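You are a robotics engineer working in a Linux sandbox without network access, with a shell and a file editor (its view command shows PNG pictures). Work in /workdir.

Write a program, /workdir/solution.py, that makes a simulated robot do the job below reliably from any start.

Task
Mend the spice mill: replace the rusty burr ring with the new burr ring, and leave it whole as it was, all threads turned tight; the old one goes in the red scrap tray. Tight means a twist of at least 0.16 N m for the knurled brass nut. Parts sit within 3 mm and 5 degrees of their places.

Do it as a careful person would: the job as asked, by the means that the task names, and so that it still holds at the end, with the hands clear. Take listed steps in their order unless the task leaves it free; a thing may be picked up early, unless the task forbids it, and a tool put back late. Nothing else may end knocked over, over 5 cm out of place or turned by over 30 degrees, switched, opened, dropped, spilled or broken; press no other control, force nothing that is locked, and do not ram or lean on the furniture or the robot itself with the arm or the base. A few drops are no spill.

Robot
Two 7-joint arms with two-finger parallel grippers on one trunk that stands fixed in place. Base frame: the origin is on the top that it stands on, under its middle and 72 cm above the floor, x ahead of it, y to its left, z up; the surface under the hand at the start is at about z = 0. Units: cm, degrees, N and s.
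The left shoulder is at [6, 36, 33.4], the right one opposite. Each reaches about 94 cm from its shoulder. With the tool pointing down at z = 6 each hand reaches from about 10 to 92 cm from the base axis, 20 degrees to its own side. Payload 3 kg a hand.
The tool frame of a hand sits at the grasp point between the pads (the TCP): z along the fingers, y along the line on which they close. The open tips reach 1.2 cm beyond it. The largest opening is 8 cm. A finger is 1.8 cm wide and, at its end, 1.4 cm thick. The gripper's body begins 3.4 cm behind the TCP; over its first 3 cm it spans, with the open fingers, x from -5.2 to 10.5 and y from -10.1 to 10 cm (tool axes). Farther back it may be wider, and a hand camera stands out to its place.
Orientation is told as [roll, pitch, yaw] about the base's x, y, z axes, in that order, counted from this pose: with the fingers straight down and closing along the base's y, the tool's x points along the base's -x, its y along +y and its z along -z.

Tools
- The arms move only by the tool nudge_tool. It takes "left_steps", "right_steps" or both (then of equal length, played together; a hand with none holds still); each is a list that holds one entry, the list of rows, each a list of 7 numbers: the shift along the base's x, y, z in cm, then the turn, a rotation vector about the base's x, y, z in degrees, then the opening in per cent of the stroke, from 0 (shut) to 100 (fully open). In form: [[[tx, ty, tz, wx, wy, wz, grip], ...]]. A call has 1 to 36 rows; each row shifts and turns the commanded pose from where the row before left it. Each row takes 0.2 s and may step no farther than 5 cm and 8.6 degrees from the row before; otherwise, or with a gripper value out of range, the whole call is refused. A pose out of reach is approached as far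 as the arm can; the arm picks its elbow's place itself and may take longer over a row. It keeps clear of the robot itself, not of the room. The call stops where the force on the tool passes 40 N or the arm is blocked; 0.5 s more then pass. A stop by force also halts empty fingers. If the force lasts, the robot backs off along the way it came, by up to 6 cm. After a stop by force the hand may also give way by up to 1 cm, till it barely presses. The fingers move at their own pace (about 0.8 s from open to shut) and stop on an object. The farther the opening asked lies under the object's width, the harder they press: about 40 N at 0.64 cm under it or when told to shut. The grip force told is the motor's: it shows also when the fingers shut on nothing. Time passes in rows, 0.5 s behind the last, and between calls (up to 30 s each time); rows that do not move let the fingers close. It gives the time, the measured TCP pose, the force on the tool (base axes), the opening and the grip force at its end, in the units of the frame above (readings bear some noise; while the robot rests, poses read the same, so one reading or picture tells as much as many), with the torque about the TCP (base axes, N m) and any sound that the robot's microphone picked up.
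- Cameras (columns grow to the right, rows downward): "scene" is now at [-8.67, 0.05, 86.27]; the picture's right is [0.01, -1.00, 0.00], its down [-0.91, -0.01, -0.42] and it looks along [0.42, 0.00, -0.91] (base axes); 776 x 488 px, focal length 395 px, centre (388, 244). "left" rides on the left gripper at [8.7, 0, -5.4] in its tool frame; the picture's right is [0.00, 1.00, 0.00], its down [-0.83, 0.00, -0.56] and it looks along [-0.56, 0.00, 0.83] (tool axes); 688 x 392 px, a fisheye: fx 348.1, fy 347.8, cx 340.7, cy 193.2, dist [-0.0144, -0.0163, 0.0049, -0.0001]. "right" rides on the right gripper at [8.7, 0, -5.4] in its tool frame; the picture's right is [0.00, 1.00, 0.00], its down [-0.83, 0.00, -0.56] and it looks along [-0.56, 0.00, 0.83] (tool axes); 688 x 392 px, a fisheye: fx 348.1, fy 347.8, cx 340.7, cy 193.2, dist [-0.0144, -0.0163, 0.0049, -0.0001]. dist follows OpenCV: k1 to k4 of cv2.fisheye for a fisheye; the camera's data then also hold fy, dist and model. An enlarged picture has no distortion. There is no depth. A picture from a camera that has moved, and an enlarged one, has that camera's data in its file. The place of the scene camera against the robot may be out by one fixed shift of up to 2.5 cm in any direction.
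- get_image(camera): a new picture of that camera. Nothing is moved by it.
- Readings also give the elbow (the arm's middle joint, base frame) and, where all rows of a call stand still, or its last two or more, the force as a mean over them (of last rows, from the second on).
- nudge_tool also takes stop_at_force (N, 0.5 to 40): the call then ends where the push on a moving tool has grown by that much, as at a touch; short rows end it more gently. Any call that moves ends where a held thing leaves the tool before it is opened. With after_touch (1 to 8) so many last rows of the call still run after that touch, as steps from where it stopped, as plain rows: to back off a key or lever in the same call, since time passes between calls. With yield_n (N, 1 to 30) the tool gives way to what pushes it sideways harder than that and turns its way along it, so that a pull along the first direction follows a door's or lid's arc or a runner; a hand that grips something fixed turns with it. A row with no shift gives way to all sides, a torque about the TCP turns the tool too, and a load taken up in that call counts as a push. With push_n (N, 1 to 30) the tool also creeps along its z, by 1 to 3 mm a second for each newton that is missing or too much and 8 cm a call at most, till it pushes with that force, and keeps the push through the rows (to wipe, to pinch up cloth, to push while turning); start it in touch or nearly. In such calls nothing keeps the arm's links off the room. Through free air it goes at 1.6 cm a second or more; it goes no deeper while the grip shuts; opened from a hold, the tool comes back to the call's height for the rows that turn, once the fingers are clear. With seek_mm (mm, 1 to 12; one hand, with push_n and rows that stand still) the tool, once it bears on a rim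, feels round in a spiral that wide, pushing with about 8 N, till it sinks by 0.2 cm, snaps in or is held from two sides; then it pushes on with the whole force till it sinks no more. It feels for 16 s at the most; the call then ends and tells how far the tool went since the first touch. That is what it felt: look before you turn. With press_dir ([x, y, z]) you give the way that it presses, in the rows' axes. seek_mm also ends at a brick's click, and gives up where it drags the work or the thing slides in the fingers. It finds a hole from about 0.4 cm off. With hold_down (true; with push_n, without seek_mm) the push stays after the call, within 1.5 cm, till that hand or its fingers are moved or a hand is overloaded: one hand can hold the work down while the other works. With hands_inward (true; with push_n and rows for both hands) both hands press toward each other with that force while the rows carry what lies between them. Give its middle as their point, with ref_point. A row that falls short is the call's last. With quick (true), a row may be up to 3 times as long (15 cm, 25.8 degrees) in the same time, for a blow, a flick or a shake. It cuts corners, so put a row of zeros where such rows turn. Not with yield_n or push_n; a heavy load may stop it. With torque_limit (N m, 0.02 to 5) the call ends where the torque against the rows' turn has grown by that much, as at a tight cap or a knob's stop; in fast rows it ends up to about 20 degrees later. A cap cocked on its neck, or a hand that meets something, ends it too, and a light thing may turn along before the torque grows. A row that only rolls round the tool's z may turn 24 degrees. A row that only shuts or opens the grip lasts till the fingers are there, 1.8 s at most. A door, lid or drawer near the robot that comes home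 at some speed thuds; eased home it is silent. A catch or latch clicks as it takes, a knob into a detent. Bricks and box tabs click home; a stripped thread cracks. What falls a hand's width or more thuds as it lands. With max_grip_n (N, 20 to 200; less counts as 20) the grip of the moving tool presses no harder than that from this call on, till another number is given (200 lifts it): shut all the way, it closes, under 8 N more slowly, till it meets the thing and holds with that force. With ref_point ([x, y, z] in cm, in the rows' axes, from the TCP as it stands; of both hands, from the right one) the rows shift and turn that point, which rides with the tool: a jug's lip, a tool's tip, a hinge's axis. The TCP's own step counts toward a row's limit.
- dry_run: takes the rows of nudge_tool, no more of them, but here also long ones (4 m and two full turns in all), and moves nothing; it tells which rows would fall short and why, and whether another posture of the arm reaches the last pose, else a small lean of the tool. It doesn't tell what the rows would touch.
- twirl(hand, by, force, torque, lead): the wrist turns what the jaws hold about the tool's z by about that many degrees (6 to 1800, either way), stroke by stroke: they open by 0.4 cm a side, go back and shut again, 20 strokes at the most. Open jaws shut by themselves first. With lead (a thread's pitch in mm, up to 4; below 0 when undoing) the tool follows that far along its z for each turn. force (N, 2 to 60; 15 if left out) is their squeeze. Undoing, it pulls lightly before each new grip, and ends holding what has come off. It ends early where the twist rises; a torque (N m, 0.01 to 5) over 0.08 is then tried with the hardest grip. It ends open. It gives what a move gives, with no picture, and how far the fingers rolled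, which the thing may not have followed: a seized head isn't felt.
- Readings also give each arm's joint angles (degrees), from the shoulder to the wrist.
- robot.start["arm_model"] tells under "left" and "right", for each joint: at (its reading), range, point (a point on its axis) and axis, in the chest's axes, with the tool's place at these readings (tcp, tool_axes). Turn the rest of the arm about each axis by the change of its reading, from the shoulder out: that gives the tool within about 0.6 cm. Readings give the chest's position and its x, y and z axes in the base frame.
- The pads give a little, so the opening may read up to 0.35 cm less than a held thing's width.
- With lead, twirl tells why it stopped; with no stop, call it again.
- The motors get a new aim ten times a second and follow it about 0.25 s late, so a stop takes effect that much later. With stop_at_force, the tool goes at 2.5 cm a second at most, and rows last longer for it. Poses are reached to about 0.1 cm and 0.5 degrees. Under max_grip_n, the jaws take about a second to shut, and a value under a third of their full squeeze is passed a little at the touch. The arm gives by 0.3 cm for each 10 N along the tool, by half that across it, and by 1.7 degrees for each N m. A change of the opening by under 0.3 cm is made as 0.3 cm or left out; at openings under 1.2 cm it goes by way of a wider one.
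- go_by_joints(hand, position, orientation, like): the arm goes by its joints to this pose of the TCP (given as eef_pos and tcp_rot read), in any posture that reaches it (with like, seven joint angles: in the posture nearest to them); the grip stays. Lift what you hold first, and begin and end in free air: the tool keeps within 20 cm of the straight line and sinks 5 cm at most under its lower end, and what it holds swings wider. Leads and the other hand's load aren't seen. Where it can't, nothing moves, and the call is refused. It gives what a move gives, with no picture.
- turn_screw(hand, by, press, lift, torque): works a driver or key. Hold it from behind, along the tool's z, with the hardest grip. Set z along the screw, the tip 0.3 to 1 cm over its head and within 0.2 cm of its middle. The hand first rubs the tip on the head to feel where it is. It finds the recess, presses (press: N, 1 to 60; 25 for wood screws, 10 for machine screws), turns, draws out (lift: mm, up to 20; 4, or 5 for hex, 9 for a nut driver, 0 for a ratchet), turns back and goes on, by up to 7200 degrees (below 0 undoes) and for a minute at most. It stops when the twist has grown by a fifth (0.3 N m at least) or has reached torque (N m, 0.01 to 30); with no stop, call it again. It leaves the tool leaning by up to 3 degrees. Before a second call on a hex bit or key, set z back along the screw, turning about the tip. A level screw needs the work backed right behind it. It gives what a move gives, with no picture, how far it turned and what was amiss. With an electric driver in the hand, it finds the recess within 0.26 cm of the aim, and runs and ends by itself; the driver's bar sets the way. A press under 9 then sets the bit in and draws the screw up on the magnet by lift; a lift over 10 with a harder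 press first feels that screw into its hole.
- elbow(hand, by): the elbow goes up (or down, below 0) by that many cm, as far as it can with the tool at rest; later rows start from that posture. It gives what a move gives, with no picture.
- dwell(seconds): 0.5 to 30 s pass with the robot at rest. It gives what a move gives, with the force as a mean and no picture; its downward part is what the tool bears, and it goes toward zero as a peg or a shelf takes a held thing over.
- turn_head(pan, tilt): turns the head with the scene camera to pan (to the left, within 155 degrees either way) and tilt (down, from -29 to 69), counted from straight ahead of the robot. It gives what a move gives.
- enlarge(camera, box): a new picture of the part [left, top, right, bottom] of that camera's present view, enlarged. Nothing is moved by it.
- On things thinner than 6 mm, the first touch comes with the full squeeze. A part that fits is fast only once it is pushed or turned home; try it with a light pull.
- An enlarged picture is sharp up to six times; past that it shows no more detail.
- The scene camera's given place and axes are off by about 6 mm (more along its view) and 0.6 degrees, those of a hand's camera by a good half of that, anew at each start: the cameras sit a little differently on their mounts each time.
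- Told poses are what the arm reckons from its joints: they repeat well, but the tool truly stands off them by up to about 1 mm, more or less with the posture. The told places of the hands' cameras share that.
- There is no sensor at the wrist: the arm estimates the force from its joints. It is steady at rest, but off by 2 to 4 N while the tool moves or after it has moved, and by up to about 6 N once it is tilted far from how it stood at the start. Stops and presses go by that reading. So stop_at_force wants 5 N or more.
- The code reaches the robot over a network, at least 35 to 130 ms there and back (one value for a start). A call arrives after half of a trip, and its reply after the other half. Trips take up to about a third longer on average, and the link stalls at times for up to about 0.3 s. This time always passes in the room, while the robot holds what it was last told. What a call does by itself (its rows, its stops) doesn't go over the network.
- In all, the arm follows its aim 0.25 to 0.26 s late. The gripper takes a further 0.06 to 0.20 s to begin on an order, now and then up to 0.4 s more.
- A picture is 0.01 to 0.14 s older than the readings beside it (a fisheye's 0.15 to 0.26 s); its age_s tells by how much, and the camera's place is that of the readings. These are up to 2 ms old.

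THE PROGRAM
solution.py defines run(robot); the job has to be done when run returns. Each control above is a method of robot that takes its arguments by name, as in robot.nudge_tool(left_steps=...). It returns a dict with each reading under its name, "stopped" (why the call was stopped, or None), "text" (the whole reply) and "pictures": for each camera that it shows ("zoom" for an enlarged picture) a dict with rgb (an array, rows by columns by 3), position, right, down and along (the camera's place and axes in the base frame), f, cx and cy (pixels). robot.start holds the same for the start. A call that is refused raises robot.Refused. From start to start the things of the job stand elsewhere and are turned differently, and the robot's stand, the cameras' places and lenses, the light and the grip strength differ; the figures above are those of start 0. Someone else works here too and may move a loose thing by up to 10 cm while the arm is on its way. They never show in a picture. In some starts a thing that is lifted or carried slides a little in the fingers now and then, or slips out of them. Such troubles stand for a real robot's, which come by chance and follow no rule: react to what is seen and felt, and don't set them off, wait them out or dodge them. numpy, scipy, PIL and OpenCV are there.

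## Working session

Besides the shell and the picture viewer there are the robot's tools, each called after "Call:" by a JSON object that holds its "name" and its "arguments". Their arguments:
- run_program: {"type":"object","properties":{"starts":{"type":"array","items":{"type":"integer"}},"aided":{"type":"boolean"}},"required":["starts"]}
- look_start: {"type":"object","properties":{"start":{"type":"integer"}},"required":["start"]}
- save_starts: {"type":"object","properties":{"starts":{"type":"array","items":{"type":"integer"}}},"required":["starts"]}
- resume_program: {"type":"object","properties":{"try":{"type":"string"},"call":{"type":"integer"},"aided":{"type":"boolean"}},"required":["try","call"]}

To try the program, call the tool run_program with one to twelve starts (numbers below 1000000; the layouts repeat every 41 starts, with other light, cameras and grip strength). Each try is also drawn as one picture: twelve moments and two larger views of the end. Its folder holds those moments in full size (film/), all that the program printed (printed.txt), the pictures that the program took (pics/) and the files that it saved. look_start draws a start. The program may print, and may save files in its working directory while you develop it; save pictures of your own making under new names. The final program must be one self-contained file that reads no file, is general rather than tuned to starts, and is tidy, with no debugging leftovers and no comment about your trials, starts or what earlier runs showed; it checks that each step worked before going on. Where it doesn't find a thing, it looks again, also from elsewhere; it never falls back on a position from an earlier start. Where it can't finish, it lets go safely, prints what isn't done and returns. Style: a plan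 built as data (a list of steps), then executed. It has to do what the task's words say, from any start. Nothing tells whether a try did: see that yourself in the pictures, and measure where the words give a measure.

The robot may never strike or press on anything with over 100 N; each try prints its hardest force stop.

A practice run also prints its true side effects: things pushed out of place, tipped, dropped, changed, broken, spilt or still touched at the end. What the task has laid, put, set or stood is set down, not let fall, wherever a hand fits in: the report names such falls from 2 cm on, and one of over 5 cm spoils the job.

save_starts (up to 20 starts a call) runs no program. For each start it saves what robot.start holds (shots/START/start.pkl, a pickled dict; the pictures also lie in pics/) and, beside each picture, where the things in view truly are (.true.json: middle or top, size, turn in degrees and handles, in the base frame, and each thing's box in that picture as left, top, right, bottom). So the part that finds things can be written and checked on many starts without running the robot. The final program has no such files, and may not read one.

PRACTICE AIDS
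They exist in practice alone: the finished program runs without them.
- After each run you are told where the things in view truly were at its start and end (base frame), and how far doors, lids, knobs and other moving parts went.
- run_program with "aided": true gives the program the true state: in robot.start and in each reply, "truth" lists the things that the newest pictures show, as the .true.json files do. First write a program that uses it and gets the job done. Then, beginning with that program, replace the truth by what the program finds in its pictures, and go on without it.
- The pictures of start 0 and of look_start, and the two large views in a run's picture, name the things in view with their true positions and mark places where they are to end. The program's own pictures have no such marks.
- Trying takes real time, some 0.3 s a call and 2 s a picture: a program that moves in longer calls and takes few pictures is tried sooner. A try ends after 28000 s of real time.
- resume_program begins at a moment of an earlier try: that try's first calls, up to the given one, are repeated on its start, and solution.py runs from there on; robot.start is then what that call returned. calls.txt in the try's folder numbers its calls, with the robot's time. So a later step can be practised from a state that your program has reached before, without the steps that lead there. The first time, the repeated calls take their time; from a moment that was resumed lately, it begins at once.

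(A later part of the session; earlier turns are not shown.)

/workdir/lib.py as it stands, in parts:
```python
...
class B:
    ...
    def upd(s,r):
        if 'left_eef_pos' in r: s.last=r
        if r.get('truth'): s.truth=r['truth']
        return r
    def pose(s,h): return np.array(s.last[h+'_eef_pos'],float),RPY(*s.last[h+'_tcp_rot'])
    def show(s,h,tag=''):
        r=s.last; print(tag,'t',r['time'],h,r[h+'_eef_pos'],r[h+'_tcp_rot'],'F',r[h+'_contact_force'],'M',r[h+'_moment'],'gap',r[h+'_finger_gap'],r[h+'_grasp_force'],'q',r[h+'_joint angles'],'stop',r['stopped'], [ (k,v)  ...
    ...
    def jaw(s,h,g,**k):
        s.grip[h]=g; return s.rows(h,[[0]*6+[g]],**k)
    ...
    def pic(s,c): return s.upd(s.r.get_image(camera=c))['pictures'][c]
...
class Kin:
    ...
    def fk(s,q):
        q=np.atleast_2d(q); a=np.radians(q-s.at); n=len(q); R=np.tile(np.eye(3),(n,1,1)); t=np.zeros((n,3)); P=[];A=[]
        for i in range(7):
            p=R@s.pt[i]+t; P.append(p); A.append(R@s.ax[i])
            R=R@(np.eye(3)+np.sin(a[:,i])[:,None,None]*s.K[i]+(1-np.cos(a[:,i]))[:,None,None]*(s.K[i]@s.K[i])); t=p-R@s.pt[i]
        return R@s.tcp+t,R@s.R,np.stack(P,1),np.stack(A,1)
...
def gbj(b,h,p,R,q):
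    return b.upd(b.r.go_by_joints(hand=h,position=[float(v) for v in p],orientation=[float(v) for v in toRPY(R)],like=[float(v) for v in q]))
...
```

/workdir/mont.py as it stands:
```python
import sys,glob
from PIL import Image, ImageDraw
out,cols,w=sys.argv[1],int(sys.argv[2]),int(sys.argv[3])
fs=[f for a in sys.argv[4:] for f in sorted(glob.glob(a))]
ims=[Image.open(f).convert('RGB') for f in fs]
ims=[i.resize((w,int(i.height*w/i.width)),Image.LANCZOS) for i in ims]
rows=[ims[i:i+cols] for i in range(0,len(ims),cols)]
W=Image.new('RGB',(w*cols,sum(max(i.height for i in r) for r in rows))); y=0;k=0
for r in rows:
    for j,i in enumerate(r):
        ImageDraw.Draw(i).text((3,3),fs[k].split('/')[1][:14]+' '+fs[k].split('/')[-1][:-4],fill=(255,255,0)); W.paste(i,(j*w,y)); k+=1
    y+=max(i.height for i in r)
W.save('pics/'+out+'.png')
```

```bash
cd /workdir; cat > body.py <<'E'
def run(robot):
    b=B(robot)
    for h in ('left','right'):
        k=Kin(robot.start,h); q=np.array([-25,-20,0,70,0,130,0.]); p,R,_,_=k.fk(q)
        r=gbj(b,h,p[0],R[0],q); b.show(h)
    b.pic('scene')
    b.upd(robot.turn_head(pan=-15,tilt=60)); c=b.pic('scene'); print(b.last['time'],c['position'])
    b.jaw('left',0); b.show('left')
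E
cat lib.py body.py > solution.py
```

```text
(no output)
```

Call:
{"name": "run_program", "arguments": {"starts": [1,2,4,5,9,19,22,33], "aided": true}}

```text
start 1: the program ran to its end; ended at 8 s after 6 calls; force stops 0; side effects: none; picture: runs/013_start1/film.png
truly, at the start (base frame, cm): green spice mill middle [22.5, 14.3, 8.6], turned -151.0 degrees; new burr ring middle [7.3, 6.9, 1.1], turned 94.0 degrees; brass hopper middle [22.5, 14.3, 11.7], turned -151.0 degrees; steel crank middle [19.2, 12.5, 16.7], turned -151.0 degrees; knurled brass nut middle [22.5, 14.3, 17.1], turned -151.0 degrees; rusty burr ring middle [22.5, 14.3, 10.1], turned -151.0 degrees; scrap top [14.7, -12.7, 0.4], turned 177.0 degrees; leaflet middle [56.0, 22.9, 13.3], turned -89.0 degrees
truly, at the end (base frame, cm): green spice mill middle [22.5, 14.3, 8.6], turned -151.0 degrees; new burr ring middle [7.3, 6.9, 1.1], turned 94.0 degrees; brass hopper middle [22.5, 14.3, 11.7], turned -151.0 degrees; steel crank middle [19.2, 12.5, 16.7], turned -151.0 degrees; knurled brass nut middle [22.5, 14.3, 17.1], turned -151.0 degrees; rusty burr ring middle [22.5, 14.3, 10.1], turned -151.0 degrees; scrap top [14.7, -12.7, 0.4], turned 177.0 degrees
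 t 2.7 left [33.03, 48.61, 76.2] [0.0, -0.2, 25.3] F [-0.4, 0.7, -1.1] M [0.06, -0.08, -0.05] gap 8.01 0.0 q [-22.2, -20.3, -1.5, 70.3, -0.7, 129.7, 1.1] stop None []
 t 5.2 right [33.01, -48.66, 76.22] [0.0, 0.1, -25.0] F [0.5, 0.4, 0.0] M [0.09, -0.03, -0.04] gap 8.01 0.1 q [-23.5, -20.0, -0.9, 69.9, -0.4, 130.1, 0.4] stop None []
6.5 [-8.07 -2.13 86.99]
 t 8.0 left [33.02, 48.62, 76.2] [0.0, -0.1, 25.2] F [-0.1, 0.8, -0.9] M [0.07, 0.0, 0.01] gap 0.0 33.2 q [-22.2, -20.2, -1.6, 70.2, -0.7, 129.9, 1.1] stop None []

start 2: the program ran to its end; ended at 8 s after 6 calls; force stops 1, the hardest at 40 N; side effects: none; picture: runs/013_start2/film.png
truly, at the start (base frame, cm): green spice mill middle [18.3, -14.6, 8.6], turned -42.0 degrees; new burr ring middle [32.2, -26.1, 1.1], turned 154.0 degrees; brass hopper middle [18.3, -14.6, 11.7], turned -42.0 degrees; steel crank middle [21.1, -17.1, 16.7], turned -42.0 degrees; knurled brass nut middle [18.3, -14.6, 17.1], turned -42.0 degrees; rusty burr ring middle [18.3, -14.6, 10.1], turned -42.0 degrees; scrap top [42.9, -38.9, 0.4], turned -91.0 degrees; leaflet middle [49.5, -0.9, 13.3], turned -47.0 degrees; red scrap tray middle [42.9, -38.9, 1.3], turned -91.0 degrees
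truly, at the end (base frame, cm): green spice mill middle [18.3, -14.6, 8.6], turned -42.0 degrees; new burr ring middle [32.2, -26.1, 1.1], turned 154.0 degrees; brass hopper middle [18.3, -14.6, 11.7], turned -42.0 degrees; steel crank middle [21.1, -17.1, 16.7], turned -42.0 degrees; knurled brass nut middle [18.3, -14.6, 17.1], turned -42.0 degrees; rusty burr ring middle [18.3, -14.6, 10.1], turned -42.0 degrees; scrap top [42.9, -38.9, 0.4], turned -91.0 degrees
 t 1.7 left [55.44, 19.21, 56.16] [0.6, -0.4, 9.3] F [1.2, -1.6, -0.1] M [-0.01, 0.04, -0.01] gap 8.0 0.0 q [23.0, -4.5, -3.6, 89.9, -1.0, 94.5, 28.6] stop stopped (left hand): the force on the tool passed its limit at 40 N (the readings are from after the stop); the commanded pose is now the measured one []
 t 4.7 right [33.03, -48.61, 76.2] [0.0, 0.0, -25.1] F [0.0, -0.1, -1.8] M [0.07, -0.04, 0.18] gap 8.0 0.1 q [-21.2, -20.1, -2.2, 70.1, -0.9, 130.0, 1.3] stop None []
6.3 [-8.08 -2.11 86.97]
 t 7.7 left [55.28, 18.89, 56.17] [-0.6, 0.3, 8.9] F [-0.6, 0.7, 0.2] M [-0.19, -0.06, 0.12] gap 0.0 26.9 q [22.9, -4.6, -3.8, 90.0, 0.4, 94.5, 28.0] stop None []

start 4: the program ran to its end; ended at 8 s after 6 calls; force stops 1, the hardest at 40 N; side effects: none; picture: runs/013_start4/film.png
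truly, at the start (base frame, cm): green spice mill middle [29.0, -22.2, 8.6], turned -24.0 degrees; new burr ring middle [50.1, -32.5, 1.1], turned -77.0 degrees; brass hopper middle [29.0, -22.2, 11.7], turned -24.0 degrees; steel crank middle [32.5, -23.7, 16.7], turned -24.0 degrees; knurled brass nut middle [29.0, -22.2, 17.1], turned -24.0 degrees; rusty burr ring middle [29.0, -22.2, 10.1], turned -24.0 degrees; scrap top [48.5, -48.8, 0.4], turned -50.0 degrees; leaflet middle [56.2, -1.8, 13.3], turned -52.0 degrees; red scrap tray middle [48.5, -48.8, 1.3], turned -50.0 degrees
truly, at the end (base frame, cm): green spice mill middle [29.0, -22.2, 8.6], turned -24.0 degrees; new burr ring middle [50.1, -32.5, 1.1], turned -77.0 degrees; brass hopper middle [29.0, -22.2, 11.7], turned -24.0 degrees; steel crank middle [32.5, -23.7, 16.7], turned -24.0 degrees; knurled brass nut middle [29.0, -22.2, 17.1], turned -24.0 degrees; rusty burr ring middle [29.0, -22.2, 10.1], turned -24.0 degrees; scrap top [48.5, -48.8, 0.4], turned -50.0 degrees
 t 1.8 left [55.45, 19.14, 57.95] [-0.2, -0.3, 9.8] F [-0.4, 0.6, 1.0] M [0.04, -0.1, -0.03] gap 8.0 0.0 q [30.2, -3.5, -10.8, 86.0, -0.7, 97.1, 29.1] stop stopped (left hand): the force on the tool passed its limit at 40 N (the readings are from after the stop); the commanded pose is now the measured one []
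 t 4.8 right [33.1, -48.63, 76.23] [-0.1, -0.1, -25.1] F [-0.3, 0.9, -1.2] M [-0.06, -0.06, 0.0] gap 8.0 0.0 q [-24.6, -20.0, -0.2, 70.0, -0.2, 129.9, 0.2] stop None []
6.2 [-8.08 -2.14 86.98]
 t 7.9 left [55.43, 19.03, 57.83] [-0.6, -0.1, 9.4] F [-0.5, 0.0, 0.2] M [0.05, -0.14, -0.01] gap 0.0 25.8 q [30.2, -3.6, -10.8, 86.3, -0.2, 96.9, 28.7] stop None []

start 5: the program ran to its end; ended at 9 s after 6 calls; force stops 0; side effects: none; picture: runs/013_start5/film.png
truly, at the start (base frame, cm): green spice mill middle [22.3, 17.9, 8.6], turned -120.0 degrees; new burr ring middle [1.1, 9.4, 1.1], turned 26.0 degrees; brass hopper middle [22.3, 17.9, 11.7], turned -120.0 degrees; steel crank middle [20.4, 14.7, 16.7], turned -120.0 degrees; knurled brass nut middle [22.3, 17.9, 17.1], turned -120.0 degrees; rusty burr ring middle [22.3, 17.9, 10.1], turned -120.0 degrees; scrap top [21.0, -12.1, 0.4], turned 101.0 degrees; leaflet middle [56.7, 20.9, 13.3], turned -78.0 degrees
truly, at the end (base frame, cm): green spice mill middle [22.3, 17.9, 8.6], turned -120.0 degrees; new burr ring middle [1.1, 9.4, 1.1], turned 26.0 degrees; brass hopper middle [22.3, 17.9, 11.7], turned -120.0 degrees; steel crank middle [20.4, 14.7, 16.7], turned -120.0 degrees; knurled brass nut middle [22.3, 17.9, 17.1], turned -120.0 degrees; rusty burr ring middle [22.3, 17.9, 10.1], turned -120.0 degrees; scrap top [21.0, -12.1, 0.4], turned 101.0 degrees
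 t 2.9 left [33.08, 48.59, 76.22] [0.1, -0.3, 24.7] F [-0.1, 0.5, 1.1] M [0.06, 0.03, 0.0] gap 7.99 0.1 q [-26.1, -20.2, 0.8, 70.3, 0.2, 129.7, -0.6] stop None []
 t 5.5 right [32.98, -48.62, 76.26] [0.0, -0.1, -25.0] F [0.2, 0.6, 1.5] M [0.13, 0.04, -0.18] gap 7.99 0.1 q [-23.8, -20.1, -0.7, 70.0, -0.4, 130.0, 0.3] stop None []
6.9 [-8.06 -2.13 87.  ]
 t 8.5 left [33.07, 48.59, 76.21] [0.1, -0.2, 25.2] F [-0.7, 0.3, 2.2] M [0.0, -0.04, -0.03] gap 0.0 17.8 q [-26.2, -20.2, 0.8, 70.2, 0.2, 129.7, -0.2] stop None []

start 9: the program ran to its end; ended at 8 s after 6 calls; force stops 0; side effects: none; picture: runs/013_start9/film.png
truly, at the start (base frame, cm): green spice mill middle [35.4, 32.3, 8.6], turned -59.0 degrees; new burr ring middle [22.1, 19.2, 1.1], turned -22.0 degrees; brass hopper middle [35.4, 32.3, 11.7], turned -59.0 degrees; steel crank middle [37.3, 29.1, 16.7], turned -59.0 degrees; knurled brass nut middle [35.4, 32.3, 17.1], turned -59.0 degrees; rusty burr ring middle [35.4, 32.3, 10.1], turned -59.0 degrees; scrap top [17.8, -7.1, 0.4], turned 72.0 degrees; leaflet middle [57.3, 21.3, 13.3], turned -96.0 degrees
truly, at the end (base frame, cm): green spice mill middle [35.4, 32.3, 8.6], turned -59.0 degrees; new burr ring middle [22.1, 19.2, 1.1], turned -22.0 degrees; brass hopper middle [35.4, 32.3, 11.7], turned -59.0 degrees; steel crank middle [37.3, 29.1, 16.7], turned -59.0 degrees; knurled brass nut middle [35.4, 32.3, 17.1], turned -59.0 degrees; rusty burr ring middle [35.4, 32.3, 10.1], turned -59.0 degrees; scrap top [17.8, -7.1, 0.4], turned 72.0 degrees
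 t 2.5 left [33.04, 48.59, 76.24] [-0.1, 0.2, 25.0] F [1.5, -0.3, 2.1] M [0.06, 0.18, 0.02] gap 8.0 0.0 q [-26.4, -19.9, 0.8, 69.8, 0.4, 130.3, -0.4] stop None []
 t 5.1 right [33.04, -48.66, 76.2] [0.0, 0.2, -25.0] F [1.1, 1.8, 0.3] M [-0.12, 0.14, 0.05] gap 8.0 0.1 q [-24.0, -19.9, -0.6, 69.8, -0.2, 130.2, 0.3] stop None []
6.7 [-8.07 -2.11 86.99]
 t 8.2 left [33.05, 48.63, 76.23] [-0.1, 0.1, 25.1] F [1.2, -0.2, 1.7] M [-0.03, 0.02, 0.03] gap 0.0 34.0 q [-26.4, -19.9, 0.7, 69.9, 0.4, 130.1, -0.4] stop None []

start 19: the program ran to its end; ended at 11 s after 6 calls; force stops 0; side effects: none; picture: runs/013_start19/film.png
truly, at the start (base frame, cm): green spice mill middle [36.7, -33.2, 8.6], turned -62.0 degrees; new burr ring middle [23.8, -40.1, 1.1], turned -178.0 degrees; brass hopper middle [36.7, -33.2, 11.7], turned -62.0 degrees; steel crank middle [38.4, -36.5, 16.7], turned -62.0 degrees; knurled brass nut middle [36.7, -33.2, 17.1], turned -62.0 degrees; rusty burr ring middle [36.7, -33.2, 10.1], turned -62.0 degrees; scrap top [24.3, -61.2, 0.4], turned -68.0 degrees; leaflet middle [59.5, -17.4, 13.3], turned -83.0 degrees; red scrap tray middle [24.3, -61.2, 1.3], turned -68.0 degrees
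truly, at the end (base frame, cm): green spice mill middle [36.7, -33.2, 8.6], turned -62.0 degrees; new burr ring middle [23.8, -40.1, 1.1], turned -178.0 degrees; brass hopper middle [36.7, -33.2, 11.7], turned -62.0 degrees; steel crank middle [38.4, -36.5, 16.7], turned -62.0 degrees; knurled brass nut middle [36.7, -33.2, 17.1], turned -62.0 degrees; rusty burr ring middle [36.7, -33.2, 10.1], turned -62.0 degrees; scrap top [24.3, -61.2, 0.4], turned -68.0 degrees
 t 3.4 left [33.17, 48.6, 76.2] [-0.1, 0.2, 24.8] F [2.4, -0.4, 0.4] M [0.04, 0.25, -0.19] gap 7.99 0.0 q [-23.8, -19.7, -0.7, 69.7, -0.1, 130.2, 0.3] stop None []
 t 6.6 right [33.01, -48.6, 76.18] [0.0, -0.3, -24.9] F [1.1, 0.0, -1.3] M [0.07, 0.22, 0.02] gap 7.99 0.1 q [-21.8, -20.5, -1.8, 70.6, -0.8, 129.6, 0.8] stop None []
8.3 [-8.06 -2.13 86.99]
 t 10.6 left [33.05, 48.65, 76.2] [-0.2, 0.2, 24.8] F [2.5, 0.2, -0.1] M [0.13, 0.24, -0.09] gap 0.0 23.6 q [-23.8, -19.9, -0.8, 69.9, -0.1, 130.2, 0.2] stop None []

start 22: the program ran to its end; ended at 8 s after 6 calls; force stops 0; side effects: none; picture: runs/013_start22/film.png
truly, at the start (base frame, cm): green spice mill middle [26.7, -13.1, 8.6], turned -126.0 degrees; new burr ring middle [34.9, -36.5, 1.1], turned -104.0 degrees; brass hopper middle [26.7, -13.1, 11.7], turned -126.0 degrees; steel crank middle [24.4, -16.1, 16.7], turned -126.0 degrees; knurled brass nut middle [26.7, -13.1, 17.1], turned -126.0 degrees; rusty burr ring middle [26.7, -13.1, 10.1], turned -126.0 degrees; scrap top [28.6, -65.4, 0.4], turned -76.0 degrees; leaflet middle [52.8, -17.9, 13.3], turned -98.0 degrees; red scrap tray middle [28.6, -65.4, 1.3], turned -76.0 degrees
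truly, at the end (base frame, cm): green spice mill middle [26.7, -13.1, 8.6], turned -126.0 degrees; new burr ring middle [34.9, -36.5, 1.1], turned -104.0 degrees; brass hopper middle [26.7, -13.1, 11.7], turned -126.0 degrees; steel crank middle [24.4, -16.1, 16.7], turned -126.0 degrees; knurled brass nut middle [26.7, -13.1, 17.1], turned -126.0 degrees; rusty burr ring middle [26.7, -13.1, 10.1], turned -126.0 degrees; scrap top [28.6, -65.4, 0.4], turned -76.0 degrees
 t 2.3 left [33.04, 48.56, 76.26] [0.1, 0.1, 24.8] F [0.2, -0.3, -0.8] M [0.06, -0.12, -0.02] gap 8.0 0.0 q [-22.2, -20.0, -1.5, 69.9, -0.8, 130.2, 0.6] stop None []
 t 5.6 right [33.02, -48.61, 76.25] [0.0, 0.0, -24.9] F [2.3, -0.8, -1.7] M [0.02, 0.23, 0.08] gap 8.0 0.1 q [-24.3, -20.0, -0.4, 70.0, -0.2, 130.1, 0.1] stop None []
7.0 [-8.07 -2.14 86.98]
 t 8.5 left [33.03, 48.58, 76.24] [0.2, 0.1, 25.2] F [0.1, -1.5, 0.5] M [0.19, -0.12, -0.01] gap 0.0 21.9 q [-22.2, -20.0, -1.5, 69.9, -0.9, 130.2, 1.0] stop None []

start 33: the program ran to its end; ended at 9 s after 6 calls; force stops 0; side effects: none; picture: runs/013_start33/film.png
truly, at the start (base frame, cm): green spice mill middle [26.1, -16.0, 8.6], turned -119.0 degrees; new burr ring middle [25.8, -30.3, 1.1], turned -21.0 degrees; brass hopper middle [26.1, -16.0, 11.7], turned -119.0 degrees; steel crank middle [24.3, -19.2, 16.7], turned -119.0 degrees; knurled brass nut middle [26.1, -16.0, 17.1], turned -119.0 degrees; rusty burr ring middle [26.1, -16.0, 10.1], turned -119.0 degrees; scrap top [21.7, -57.3, 0.4], turned -69.0 degrees; leaflet middle [54.8, -13.8, 13.3], turned -106.0 degrees; red scrap tray middle [21.7, -57.3, 1.3], turned -69.0 degrees
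truly, at the end (base frame, cm): green spice mill middle [26.1, -16.0, 8.6], turned -119.0 degrees; new burr ring middle [25.8, -30.3, 1.1], turned -21.0 degrees; brass hopper middle [26.1, -16.0, 11.7], turned -119.0 degrees; steel crank middle [24.3, -19.2, 16.7], turned -119.0 degrees; knurled brass nut middle [26.1, -16.0, 17.1], turned -119.0 degrees; rusty burr ring middle [26.1, -16.0, 10.1], turned -119.0 degrees; scrap top [21.7, -57.3, 0.4], turned -69.0 degrees
 t 2.8 left [33.05, 48.63, 76.22] [-0.1, 0.1, 25.0] F [5.1, 1.2, -0.6] M [0.01, 0.68, -0.01] gap 8.01 0.0 q [-24.1, -19.9, -0.6, 69.9, -0.1, 130.1, 0.3] stop None []
 t 6.0 right [33.05, -48.61, 76.2] [0.1, 0.0, -25.0] F [1.2, 1.0, -0.3] M [-0.05, 0.13, 0.0] gap 8.01 0.1 q [-25.4, -20.0, 0.2, 70.0, 0.2, 130.0, 0.0] stop None []
7.3 [-8.07 -2.13 87.  ]
 t 9.1 left [33.08, 48.61, 76.23] [-0.1, 0.1, 25.0] F [4.9, 0.2, 1.5] M [0.08, 0.63, -0.02] gap 0.0 22.3 q [-24.1, -19.9, -0.6, 69.8, -0.2, 130.1, 0.3] stop None []
```

```bash
cd /workdir; ls runs; ls runs/013*/pics;  python3 mont.py a 3 640 'runs/01[3-9]*/pics/00[5-9]_scene.png' 'runs/020*/pics/00[5-9]_scene.png'
```

```text
002_start1
004_start0
005_start0
006_start0
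007_start0
008_start0
009_start0
010_start0
011_start0
012_start0
013_start1
013_start19
013_start2
013_start22
013_start33
013_start4
013_start5
013_start9
runs/013_start1/pics:
000_left.json
000_left.png
000_right.json
000_right.png
000_scene.json
000_scene.png
004_scene.json
004_scene.png
006_scene.json
006_scene.png

runs/013_start19/pics:
000_left.json
000_left.png
000_right.json
000_right.png
000_scene.json
000_scene.png
004_scene.json
004_scene.png
006_scene.json
006_scene.png

runs/013_start2/pics:
000_left.json
000_left.png
000_right.json
000_right.png
000_scene.json
000_scene.png
003_scene.json
003_scene.png
005_scene.json
005_scene.png

runs/013_start22/pics:
000_left.json
000_left.png
000_right.json
000_right.png
000_scene.json
000_scene.png
004_scene.json
004_scene.png
006_scene.json
006_scene.png

runs/013_start33/pics:
000_left.json
000_left.png
000_right.json
000_right.png
000_scene.json
000_scene.png
004_scene.json
004_scene.png
006_scene.json
006_scene.png

runs/013_start4/pics:
000_left.json
000_left.png
000_right.json
000_right.png
000_scene.json
000_scene.png
003_scene.json
003_scene.png
005_scene.json
005_scene.png

runs/013_start5/pics:
000_left.json
000_left.png
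000_right.json
000_right.png
000_scene.json
000_scene.png
004_scene.json
004_scene.png
006_scene.json
006_scene.png

runs/013_start9/pics:
000_left.json
000_left.png
000_right.json
000_right.png
000_scene.json
000_scene.png
004_scene.json
004_scene.png
006_scene.json
006_scene.png
```

```bash
cd /workdir; python3 mont.py a 3 600 'runs/013_start2/pics/005_scene.png' 'runs/013_start2/film/03*' 'runs/013_start2/pics/000_left.png' 'runs/013_start5/pics/006_scene.png' 'runs/013_start19/pics/006_scene.png' 'runs/013_start33/pics/006_scene.png' shots/25/pics/000_scene.png shots/25/pics/000_left.png shots/25/pics/000_right.png
```

```text
(no output)
```

View /workdir/pics/a.png

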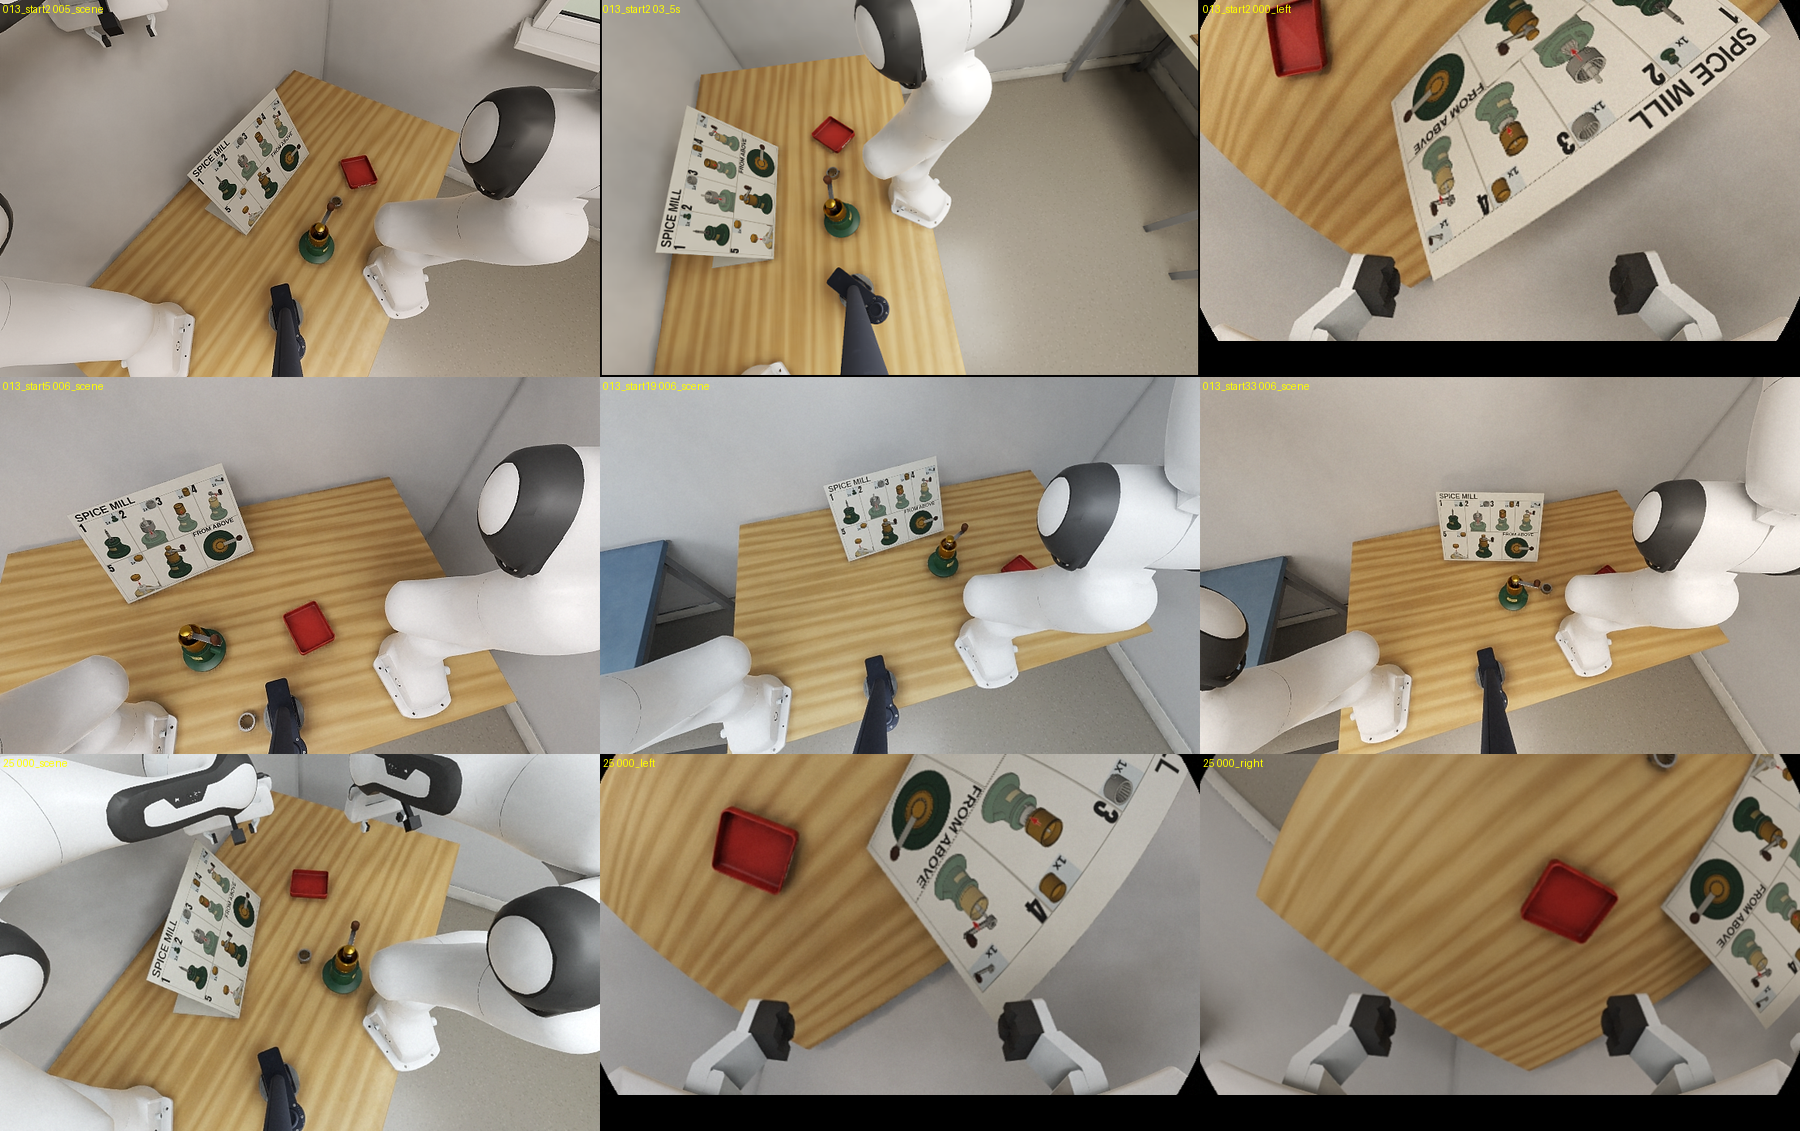

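```bash
cd /workdir; cat > body.py <<'E'
def run(robot):
    b=B(robot); out={'start':{k:v for k,v in robot.start.items()}}
    for h in ('left','right'):
        k=Kin(robot.start,h); p,_=b.pose(h); d=p-k.pt[0]; bear=np.degrees(np.arctan2(d[1],d[0]))*k.ax[0][2]
        q=np.array([bear,-20,0,75,0,159,0.]); p,R,_,_=k.fk(q)
        r=gbj(b,h,p[0],R[0],q)
        if r['stopped']: b.show(h)
    out['pics']={c:b.pic(c) for c in ('scene','left','right')}; out['last']={k:v for k,v in b.last.items() if k!='pictures'}
    pickle.dump(out,open('survey.pkl','wb'))
E
cat lib.py body.py > solution.py
```

```text
(no output)
```

Call:
{"name": "run_program", "arguments": {"starts": [0,2,4,5,19,25]}}

```text
start 0: the program ran to its end; ended at 6 s after 5 calls; force stops 0; side effects: none; picture: runs/014_start0/film.png
truly, at the start (base frame, cm): green spice mill middle [24.0, 16.0, 8.6], turned -154.0 degrees; new burr ring middle [28.0, -19.2, 1.1], turned -64.0 degrees; brass hopper middle [24.0, 16.0, 11.7], turned -154.0 degrees; steel crank middle [20.7, 14.4, 16.7], turned -154.0 degrees; knurled brass nut middle [24.0, 16.0, 17.1], turned -154.0 degrees; rusty burr ring middle [24.0, 16.0, 10.1], turned -154.0 degrees; scrap top [38.1, -31.4, 0.4], turned -90.0 degrees; leaflet middle [61.2, 9.8, 13.3], turned -105.0 degrees
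truly, at the end (base frame, cm): green spice mill middle [24.0, 16.0, 8.6], turned -154.0 degrees; new burr ring middle [28.0, -19.2, 1.1], turned -64.0 degrees; brass hopper middle [24.0, 16.0, 11.7], turned -154.0 degrees; steel crank middle [20.7, 14.4, 16.7], turned -154.0 degrees; knurled brass nut middle [24.0, 16.0, 17.1], turned -154.0 degrees; rusty burr ring middle [24.0, 16.0, 10.1], turned -154.0 degrees; scrap top [38.1, -31.4, 0.4], turned -90.0 degrees

start 2: the program ran to its end; ended at 6 s after 5 calls; force stops 0; side effects: none; picture: runs/014_start2/film.png
truly, at the start (base frame, cm): green spice mill middle [18.3, -14.6, 8.6], turned -42.0 degrees; new burr ring middle [32.2, -26.1, 1.1], turned 154.0 degrees; brass hopper middle [18.3, -14.6, 11.7], turned -42.0 degrees; steel crank middle [21.1, -17.1, 16.7], turned -42.0 degrees; knurled brass nut middle [18.3, -14.6, 17.1], turned -42.0 degrees; rusty burr ring middle [18.3, -14.6, 10.1], turned -42.0 degrees; scrap top [42.9, -38.9, 0.4], turned -91.0 degrees; leaflet middle [49.5, -0.9, 13.3], turned -47.0 degrees; red scrap tray middle [42.9, -38.9, 1.3], turned -91.0 degrees
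truly, at the end (base frame, cm): green spice mill middle [18.3, -14.6, 8.6], turned -42.0 degrees; new burr ring middle [32.2, -26.1, 1.1], turned 154.0 degrees; brass hopper middle [18.3, -14.6, 11.7], turned -42.0 degrees; steel crank middle [21.1, -17.1, 16.7], turned -42.0 degrees; knurled brass nut middle [18.3, -14.6, 17.1], turned -42.0 degrees; rusty burr ring middle [18.3, -14.6, 10.1], turned -42.0 degrees; scrap top [42.9, -38.9, 0.4], turned -91.0 degrees

start 4: the program ran to its end; ended at 6 s after 5 calls; force stops 0; side effects: none; picture: runs/014_start4/film.png
truly, at the start (base frame, cm): green spice mill middle [29.0, -22.2, 8.6], turned -24.0 degrees; new burr ring middle [50.1, -32.5, 1.1], turned -77.0 degrees; brass hopper middle [29.0, -22.2, 11.7], turned -24.0 degrees; steel crank middle [32.5, -23.7, 16.7], turned -24.0 degrees; knurled brass nut middle [29.0, -22.2, 17.1], turned -24.0 degrees; rusty burr ring middle [29.0, -22.2, 10.1], turned -24.0 degrees; scrap top [48.5, -48.8, 0.4], turned -50.0 degrees; leaflet middle [56.2, -1.8, 13.3], turned -52.0 degrees; red scrap tray middle [48.5, -48.8, 1.3], turned -50.0 degrees
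truly, at the end (base frame, cm): green spice mill middle [29.0, -22.2, 8.6], turned -24.0 degrees; new burr ring middle [50.1, -32.5, 1.1], turned -77.0 degrees; brass hopper middle [29.0, -22.2, 11.7], turned -24.0 degrees; steel crank middle [32.5, -23.7, 16.7], turned -24.0 degrees; knurled brass nut middle [29.0, -22.2, 17.1], turned -24.0 degrees; rusty burr ring middle [29.0, -22.2, 10.1], turned -24.0 degrees; scrap top [48.5, -48.8, 0.4], turned -50.0 degrees

start 5: the program ran to its end; ended at 6 s after 5 calls; force stops 0; side effects: none; picture: runs/014_start5/film.png
truly, at the start (base frame, cm): green spice mill middle [22.3, 17.9, 8.6], turned -120.0 degrees; new burr ring middle [1.1, 9.4, 1.1], turned 26.0 degrees; brass hopper middle [22.3, 17.9, 11.7], turned -120.0 degrees; steel crank middle [20.4, 14.7, 16.7], turned -120.0 degrees; knurled brass nut middle [22.3, 17.9, 17.1], turned -120.0 degrees; rusty burr ring middle [22.3, 17.9, 10.1], turned -120.0 degrees; scrap top [21.0, -12.1, 0.4], turned 101.0 degrees; leaflet middle [56.7, 20.9, 13.3], turned -78.0 degrees
truly, at the end (base frame, cm): green spice mill middle [22.3, 17.9, 8.6], turned -120.0 degrees; new burr ring middle [1.1, 9.4, 1.1], turned 26.0 degrees; brass hopper middle [22.3, 17.9, 11.7], turned -120.0 degrees; steel crank middle [20.4, 14.7, 16.7], turned -120.0 degrees; knurled brass nut middle [22.3, 17.9, 17.1], turned -120.0 degrees; scrap top [21.0, -12.1, 0.4], turned 101.0 degrees

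start 19: the program ran to its end; ended at 6 s after 5 calls; force stops 0; side effects: none; picture: runs/014_start19/film.png
truly, at the start (base frame, cm): green spice mill middle [36.7, -33.2, 8.6], turned -62.0 degrees; new burr ring middle [23.8, -40.1, 1.1], turned -178.0 degrees; brass hopper middle [36.7, -33.2, 11.7], turned -62.0 degrees; steel crank middle [38.4, -36.5, 16.7], turned -62.0 degrees; knurled brass nut middle [36.7, -33.2, 17.1], turned -62.0 degrees; rusty burr ring middle [36.7, -33.2, 10.1], turned -62.0 degrees; scrap top [24.3, -61.2, 0.4], turned -68.0 degrees; leaflet middle [59.5, -17.4, 13.3], turned -83.0 degrees; red scrap tray middle [24.3, -61.2, 1.3], turned -68.0 degrees
truly, at the end (base frame, cm): green spice mill middle [36.7, -33.2, 8.6], turned -62.0 degrees; new burr ring middle [23.8, -40.1, 1.1], turned -178.0 degrees; brass hopper middle [36.7, -33.2, 11.7], turned -62.0 degrees; steel crank middle [38.4, -36.5, 16.7], turned -62.0 degrees; knurled brass nut middle [36.7, -33.2, 17.1], turned -62.0 degrees; rusty burr ring middle [36.7, -33.2, 10.1], turned -62.0 degrees; scrap top [24.3, -61.2, 0.4], turned -68.0 degrees

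start 25: the program ran to its end; ended at 6 s after 5 calls; force stops 0; side effects: none; picture: runs/014_start25/film.png
truly, at the start (base frame, cm): green spice mill middle [21.7, -27.4, 8.6], turned -38.0 degrees; new burr ring middle [31.4, -19.1, 1.1], turned 39.0 degrees; brass hopper middle [21.7, -27.4, 11.7], turned -38.0 degrees; steel crank middle [24.7, -29.7, 16.7], turned -38.0 degrees; knurled brass nut middle [21.7, -27.4, 17.1], turned -38.0 degrees; rusty burr ring middle [21.7, -27.4, 10.1], turned -38.0 degrees; scrap top [57.3, -31.1, 0.4], turned 154.0 degrees; leaflet middle [43.5, 4.6, 13.3], turned -26.0 degrees; red scrap tray middle [57.3, -31.1, 1.3], turned 154.0 degrees
truly, at the end (base frame, cm): green spice mill middle [21.7, -27.4, 8.6], turned -38.0 degrees; new burr ring middle [31.4, -19.1, 1.1], turned 39.0 degrees; brass hopper middle [21.7, -27.4, 11.7], turned -38.0 degrees; steel crank middle [24.7, -29.7, 16.7], turned -38.0 degrees; knurled brass nut middle [21.7, -27.4, 17.1], turned -38.0 degrees; rusty burr ring middle [21.7, -27.4, 10.1], turned -38.0 degrees; scrap top [57.3, -31.1, 0.4], turned 154.0 degrees
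```

```bash
cd /workdir; ls runs/014_start0;  python3 mont.py a 3 600 'runs/014_start[045]/pics/00[1-9]*.png' 'runs/014_start19/pics/00[1-9]*.png' 'runs/014_start25/pics/00[1-9]*.png'
```

```text
calls.txt
film
film.png
pics
printed.txt
solution.py
survey.pkl
```

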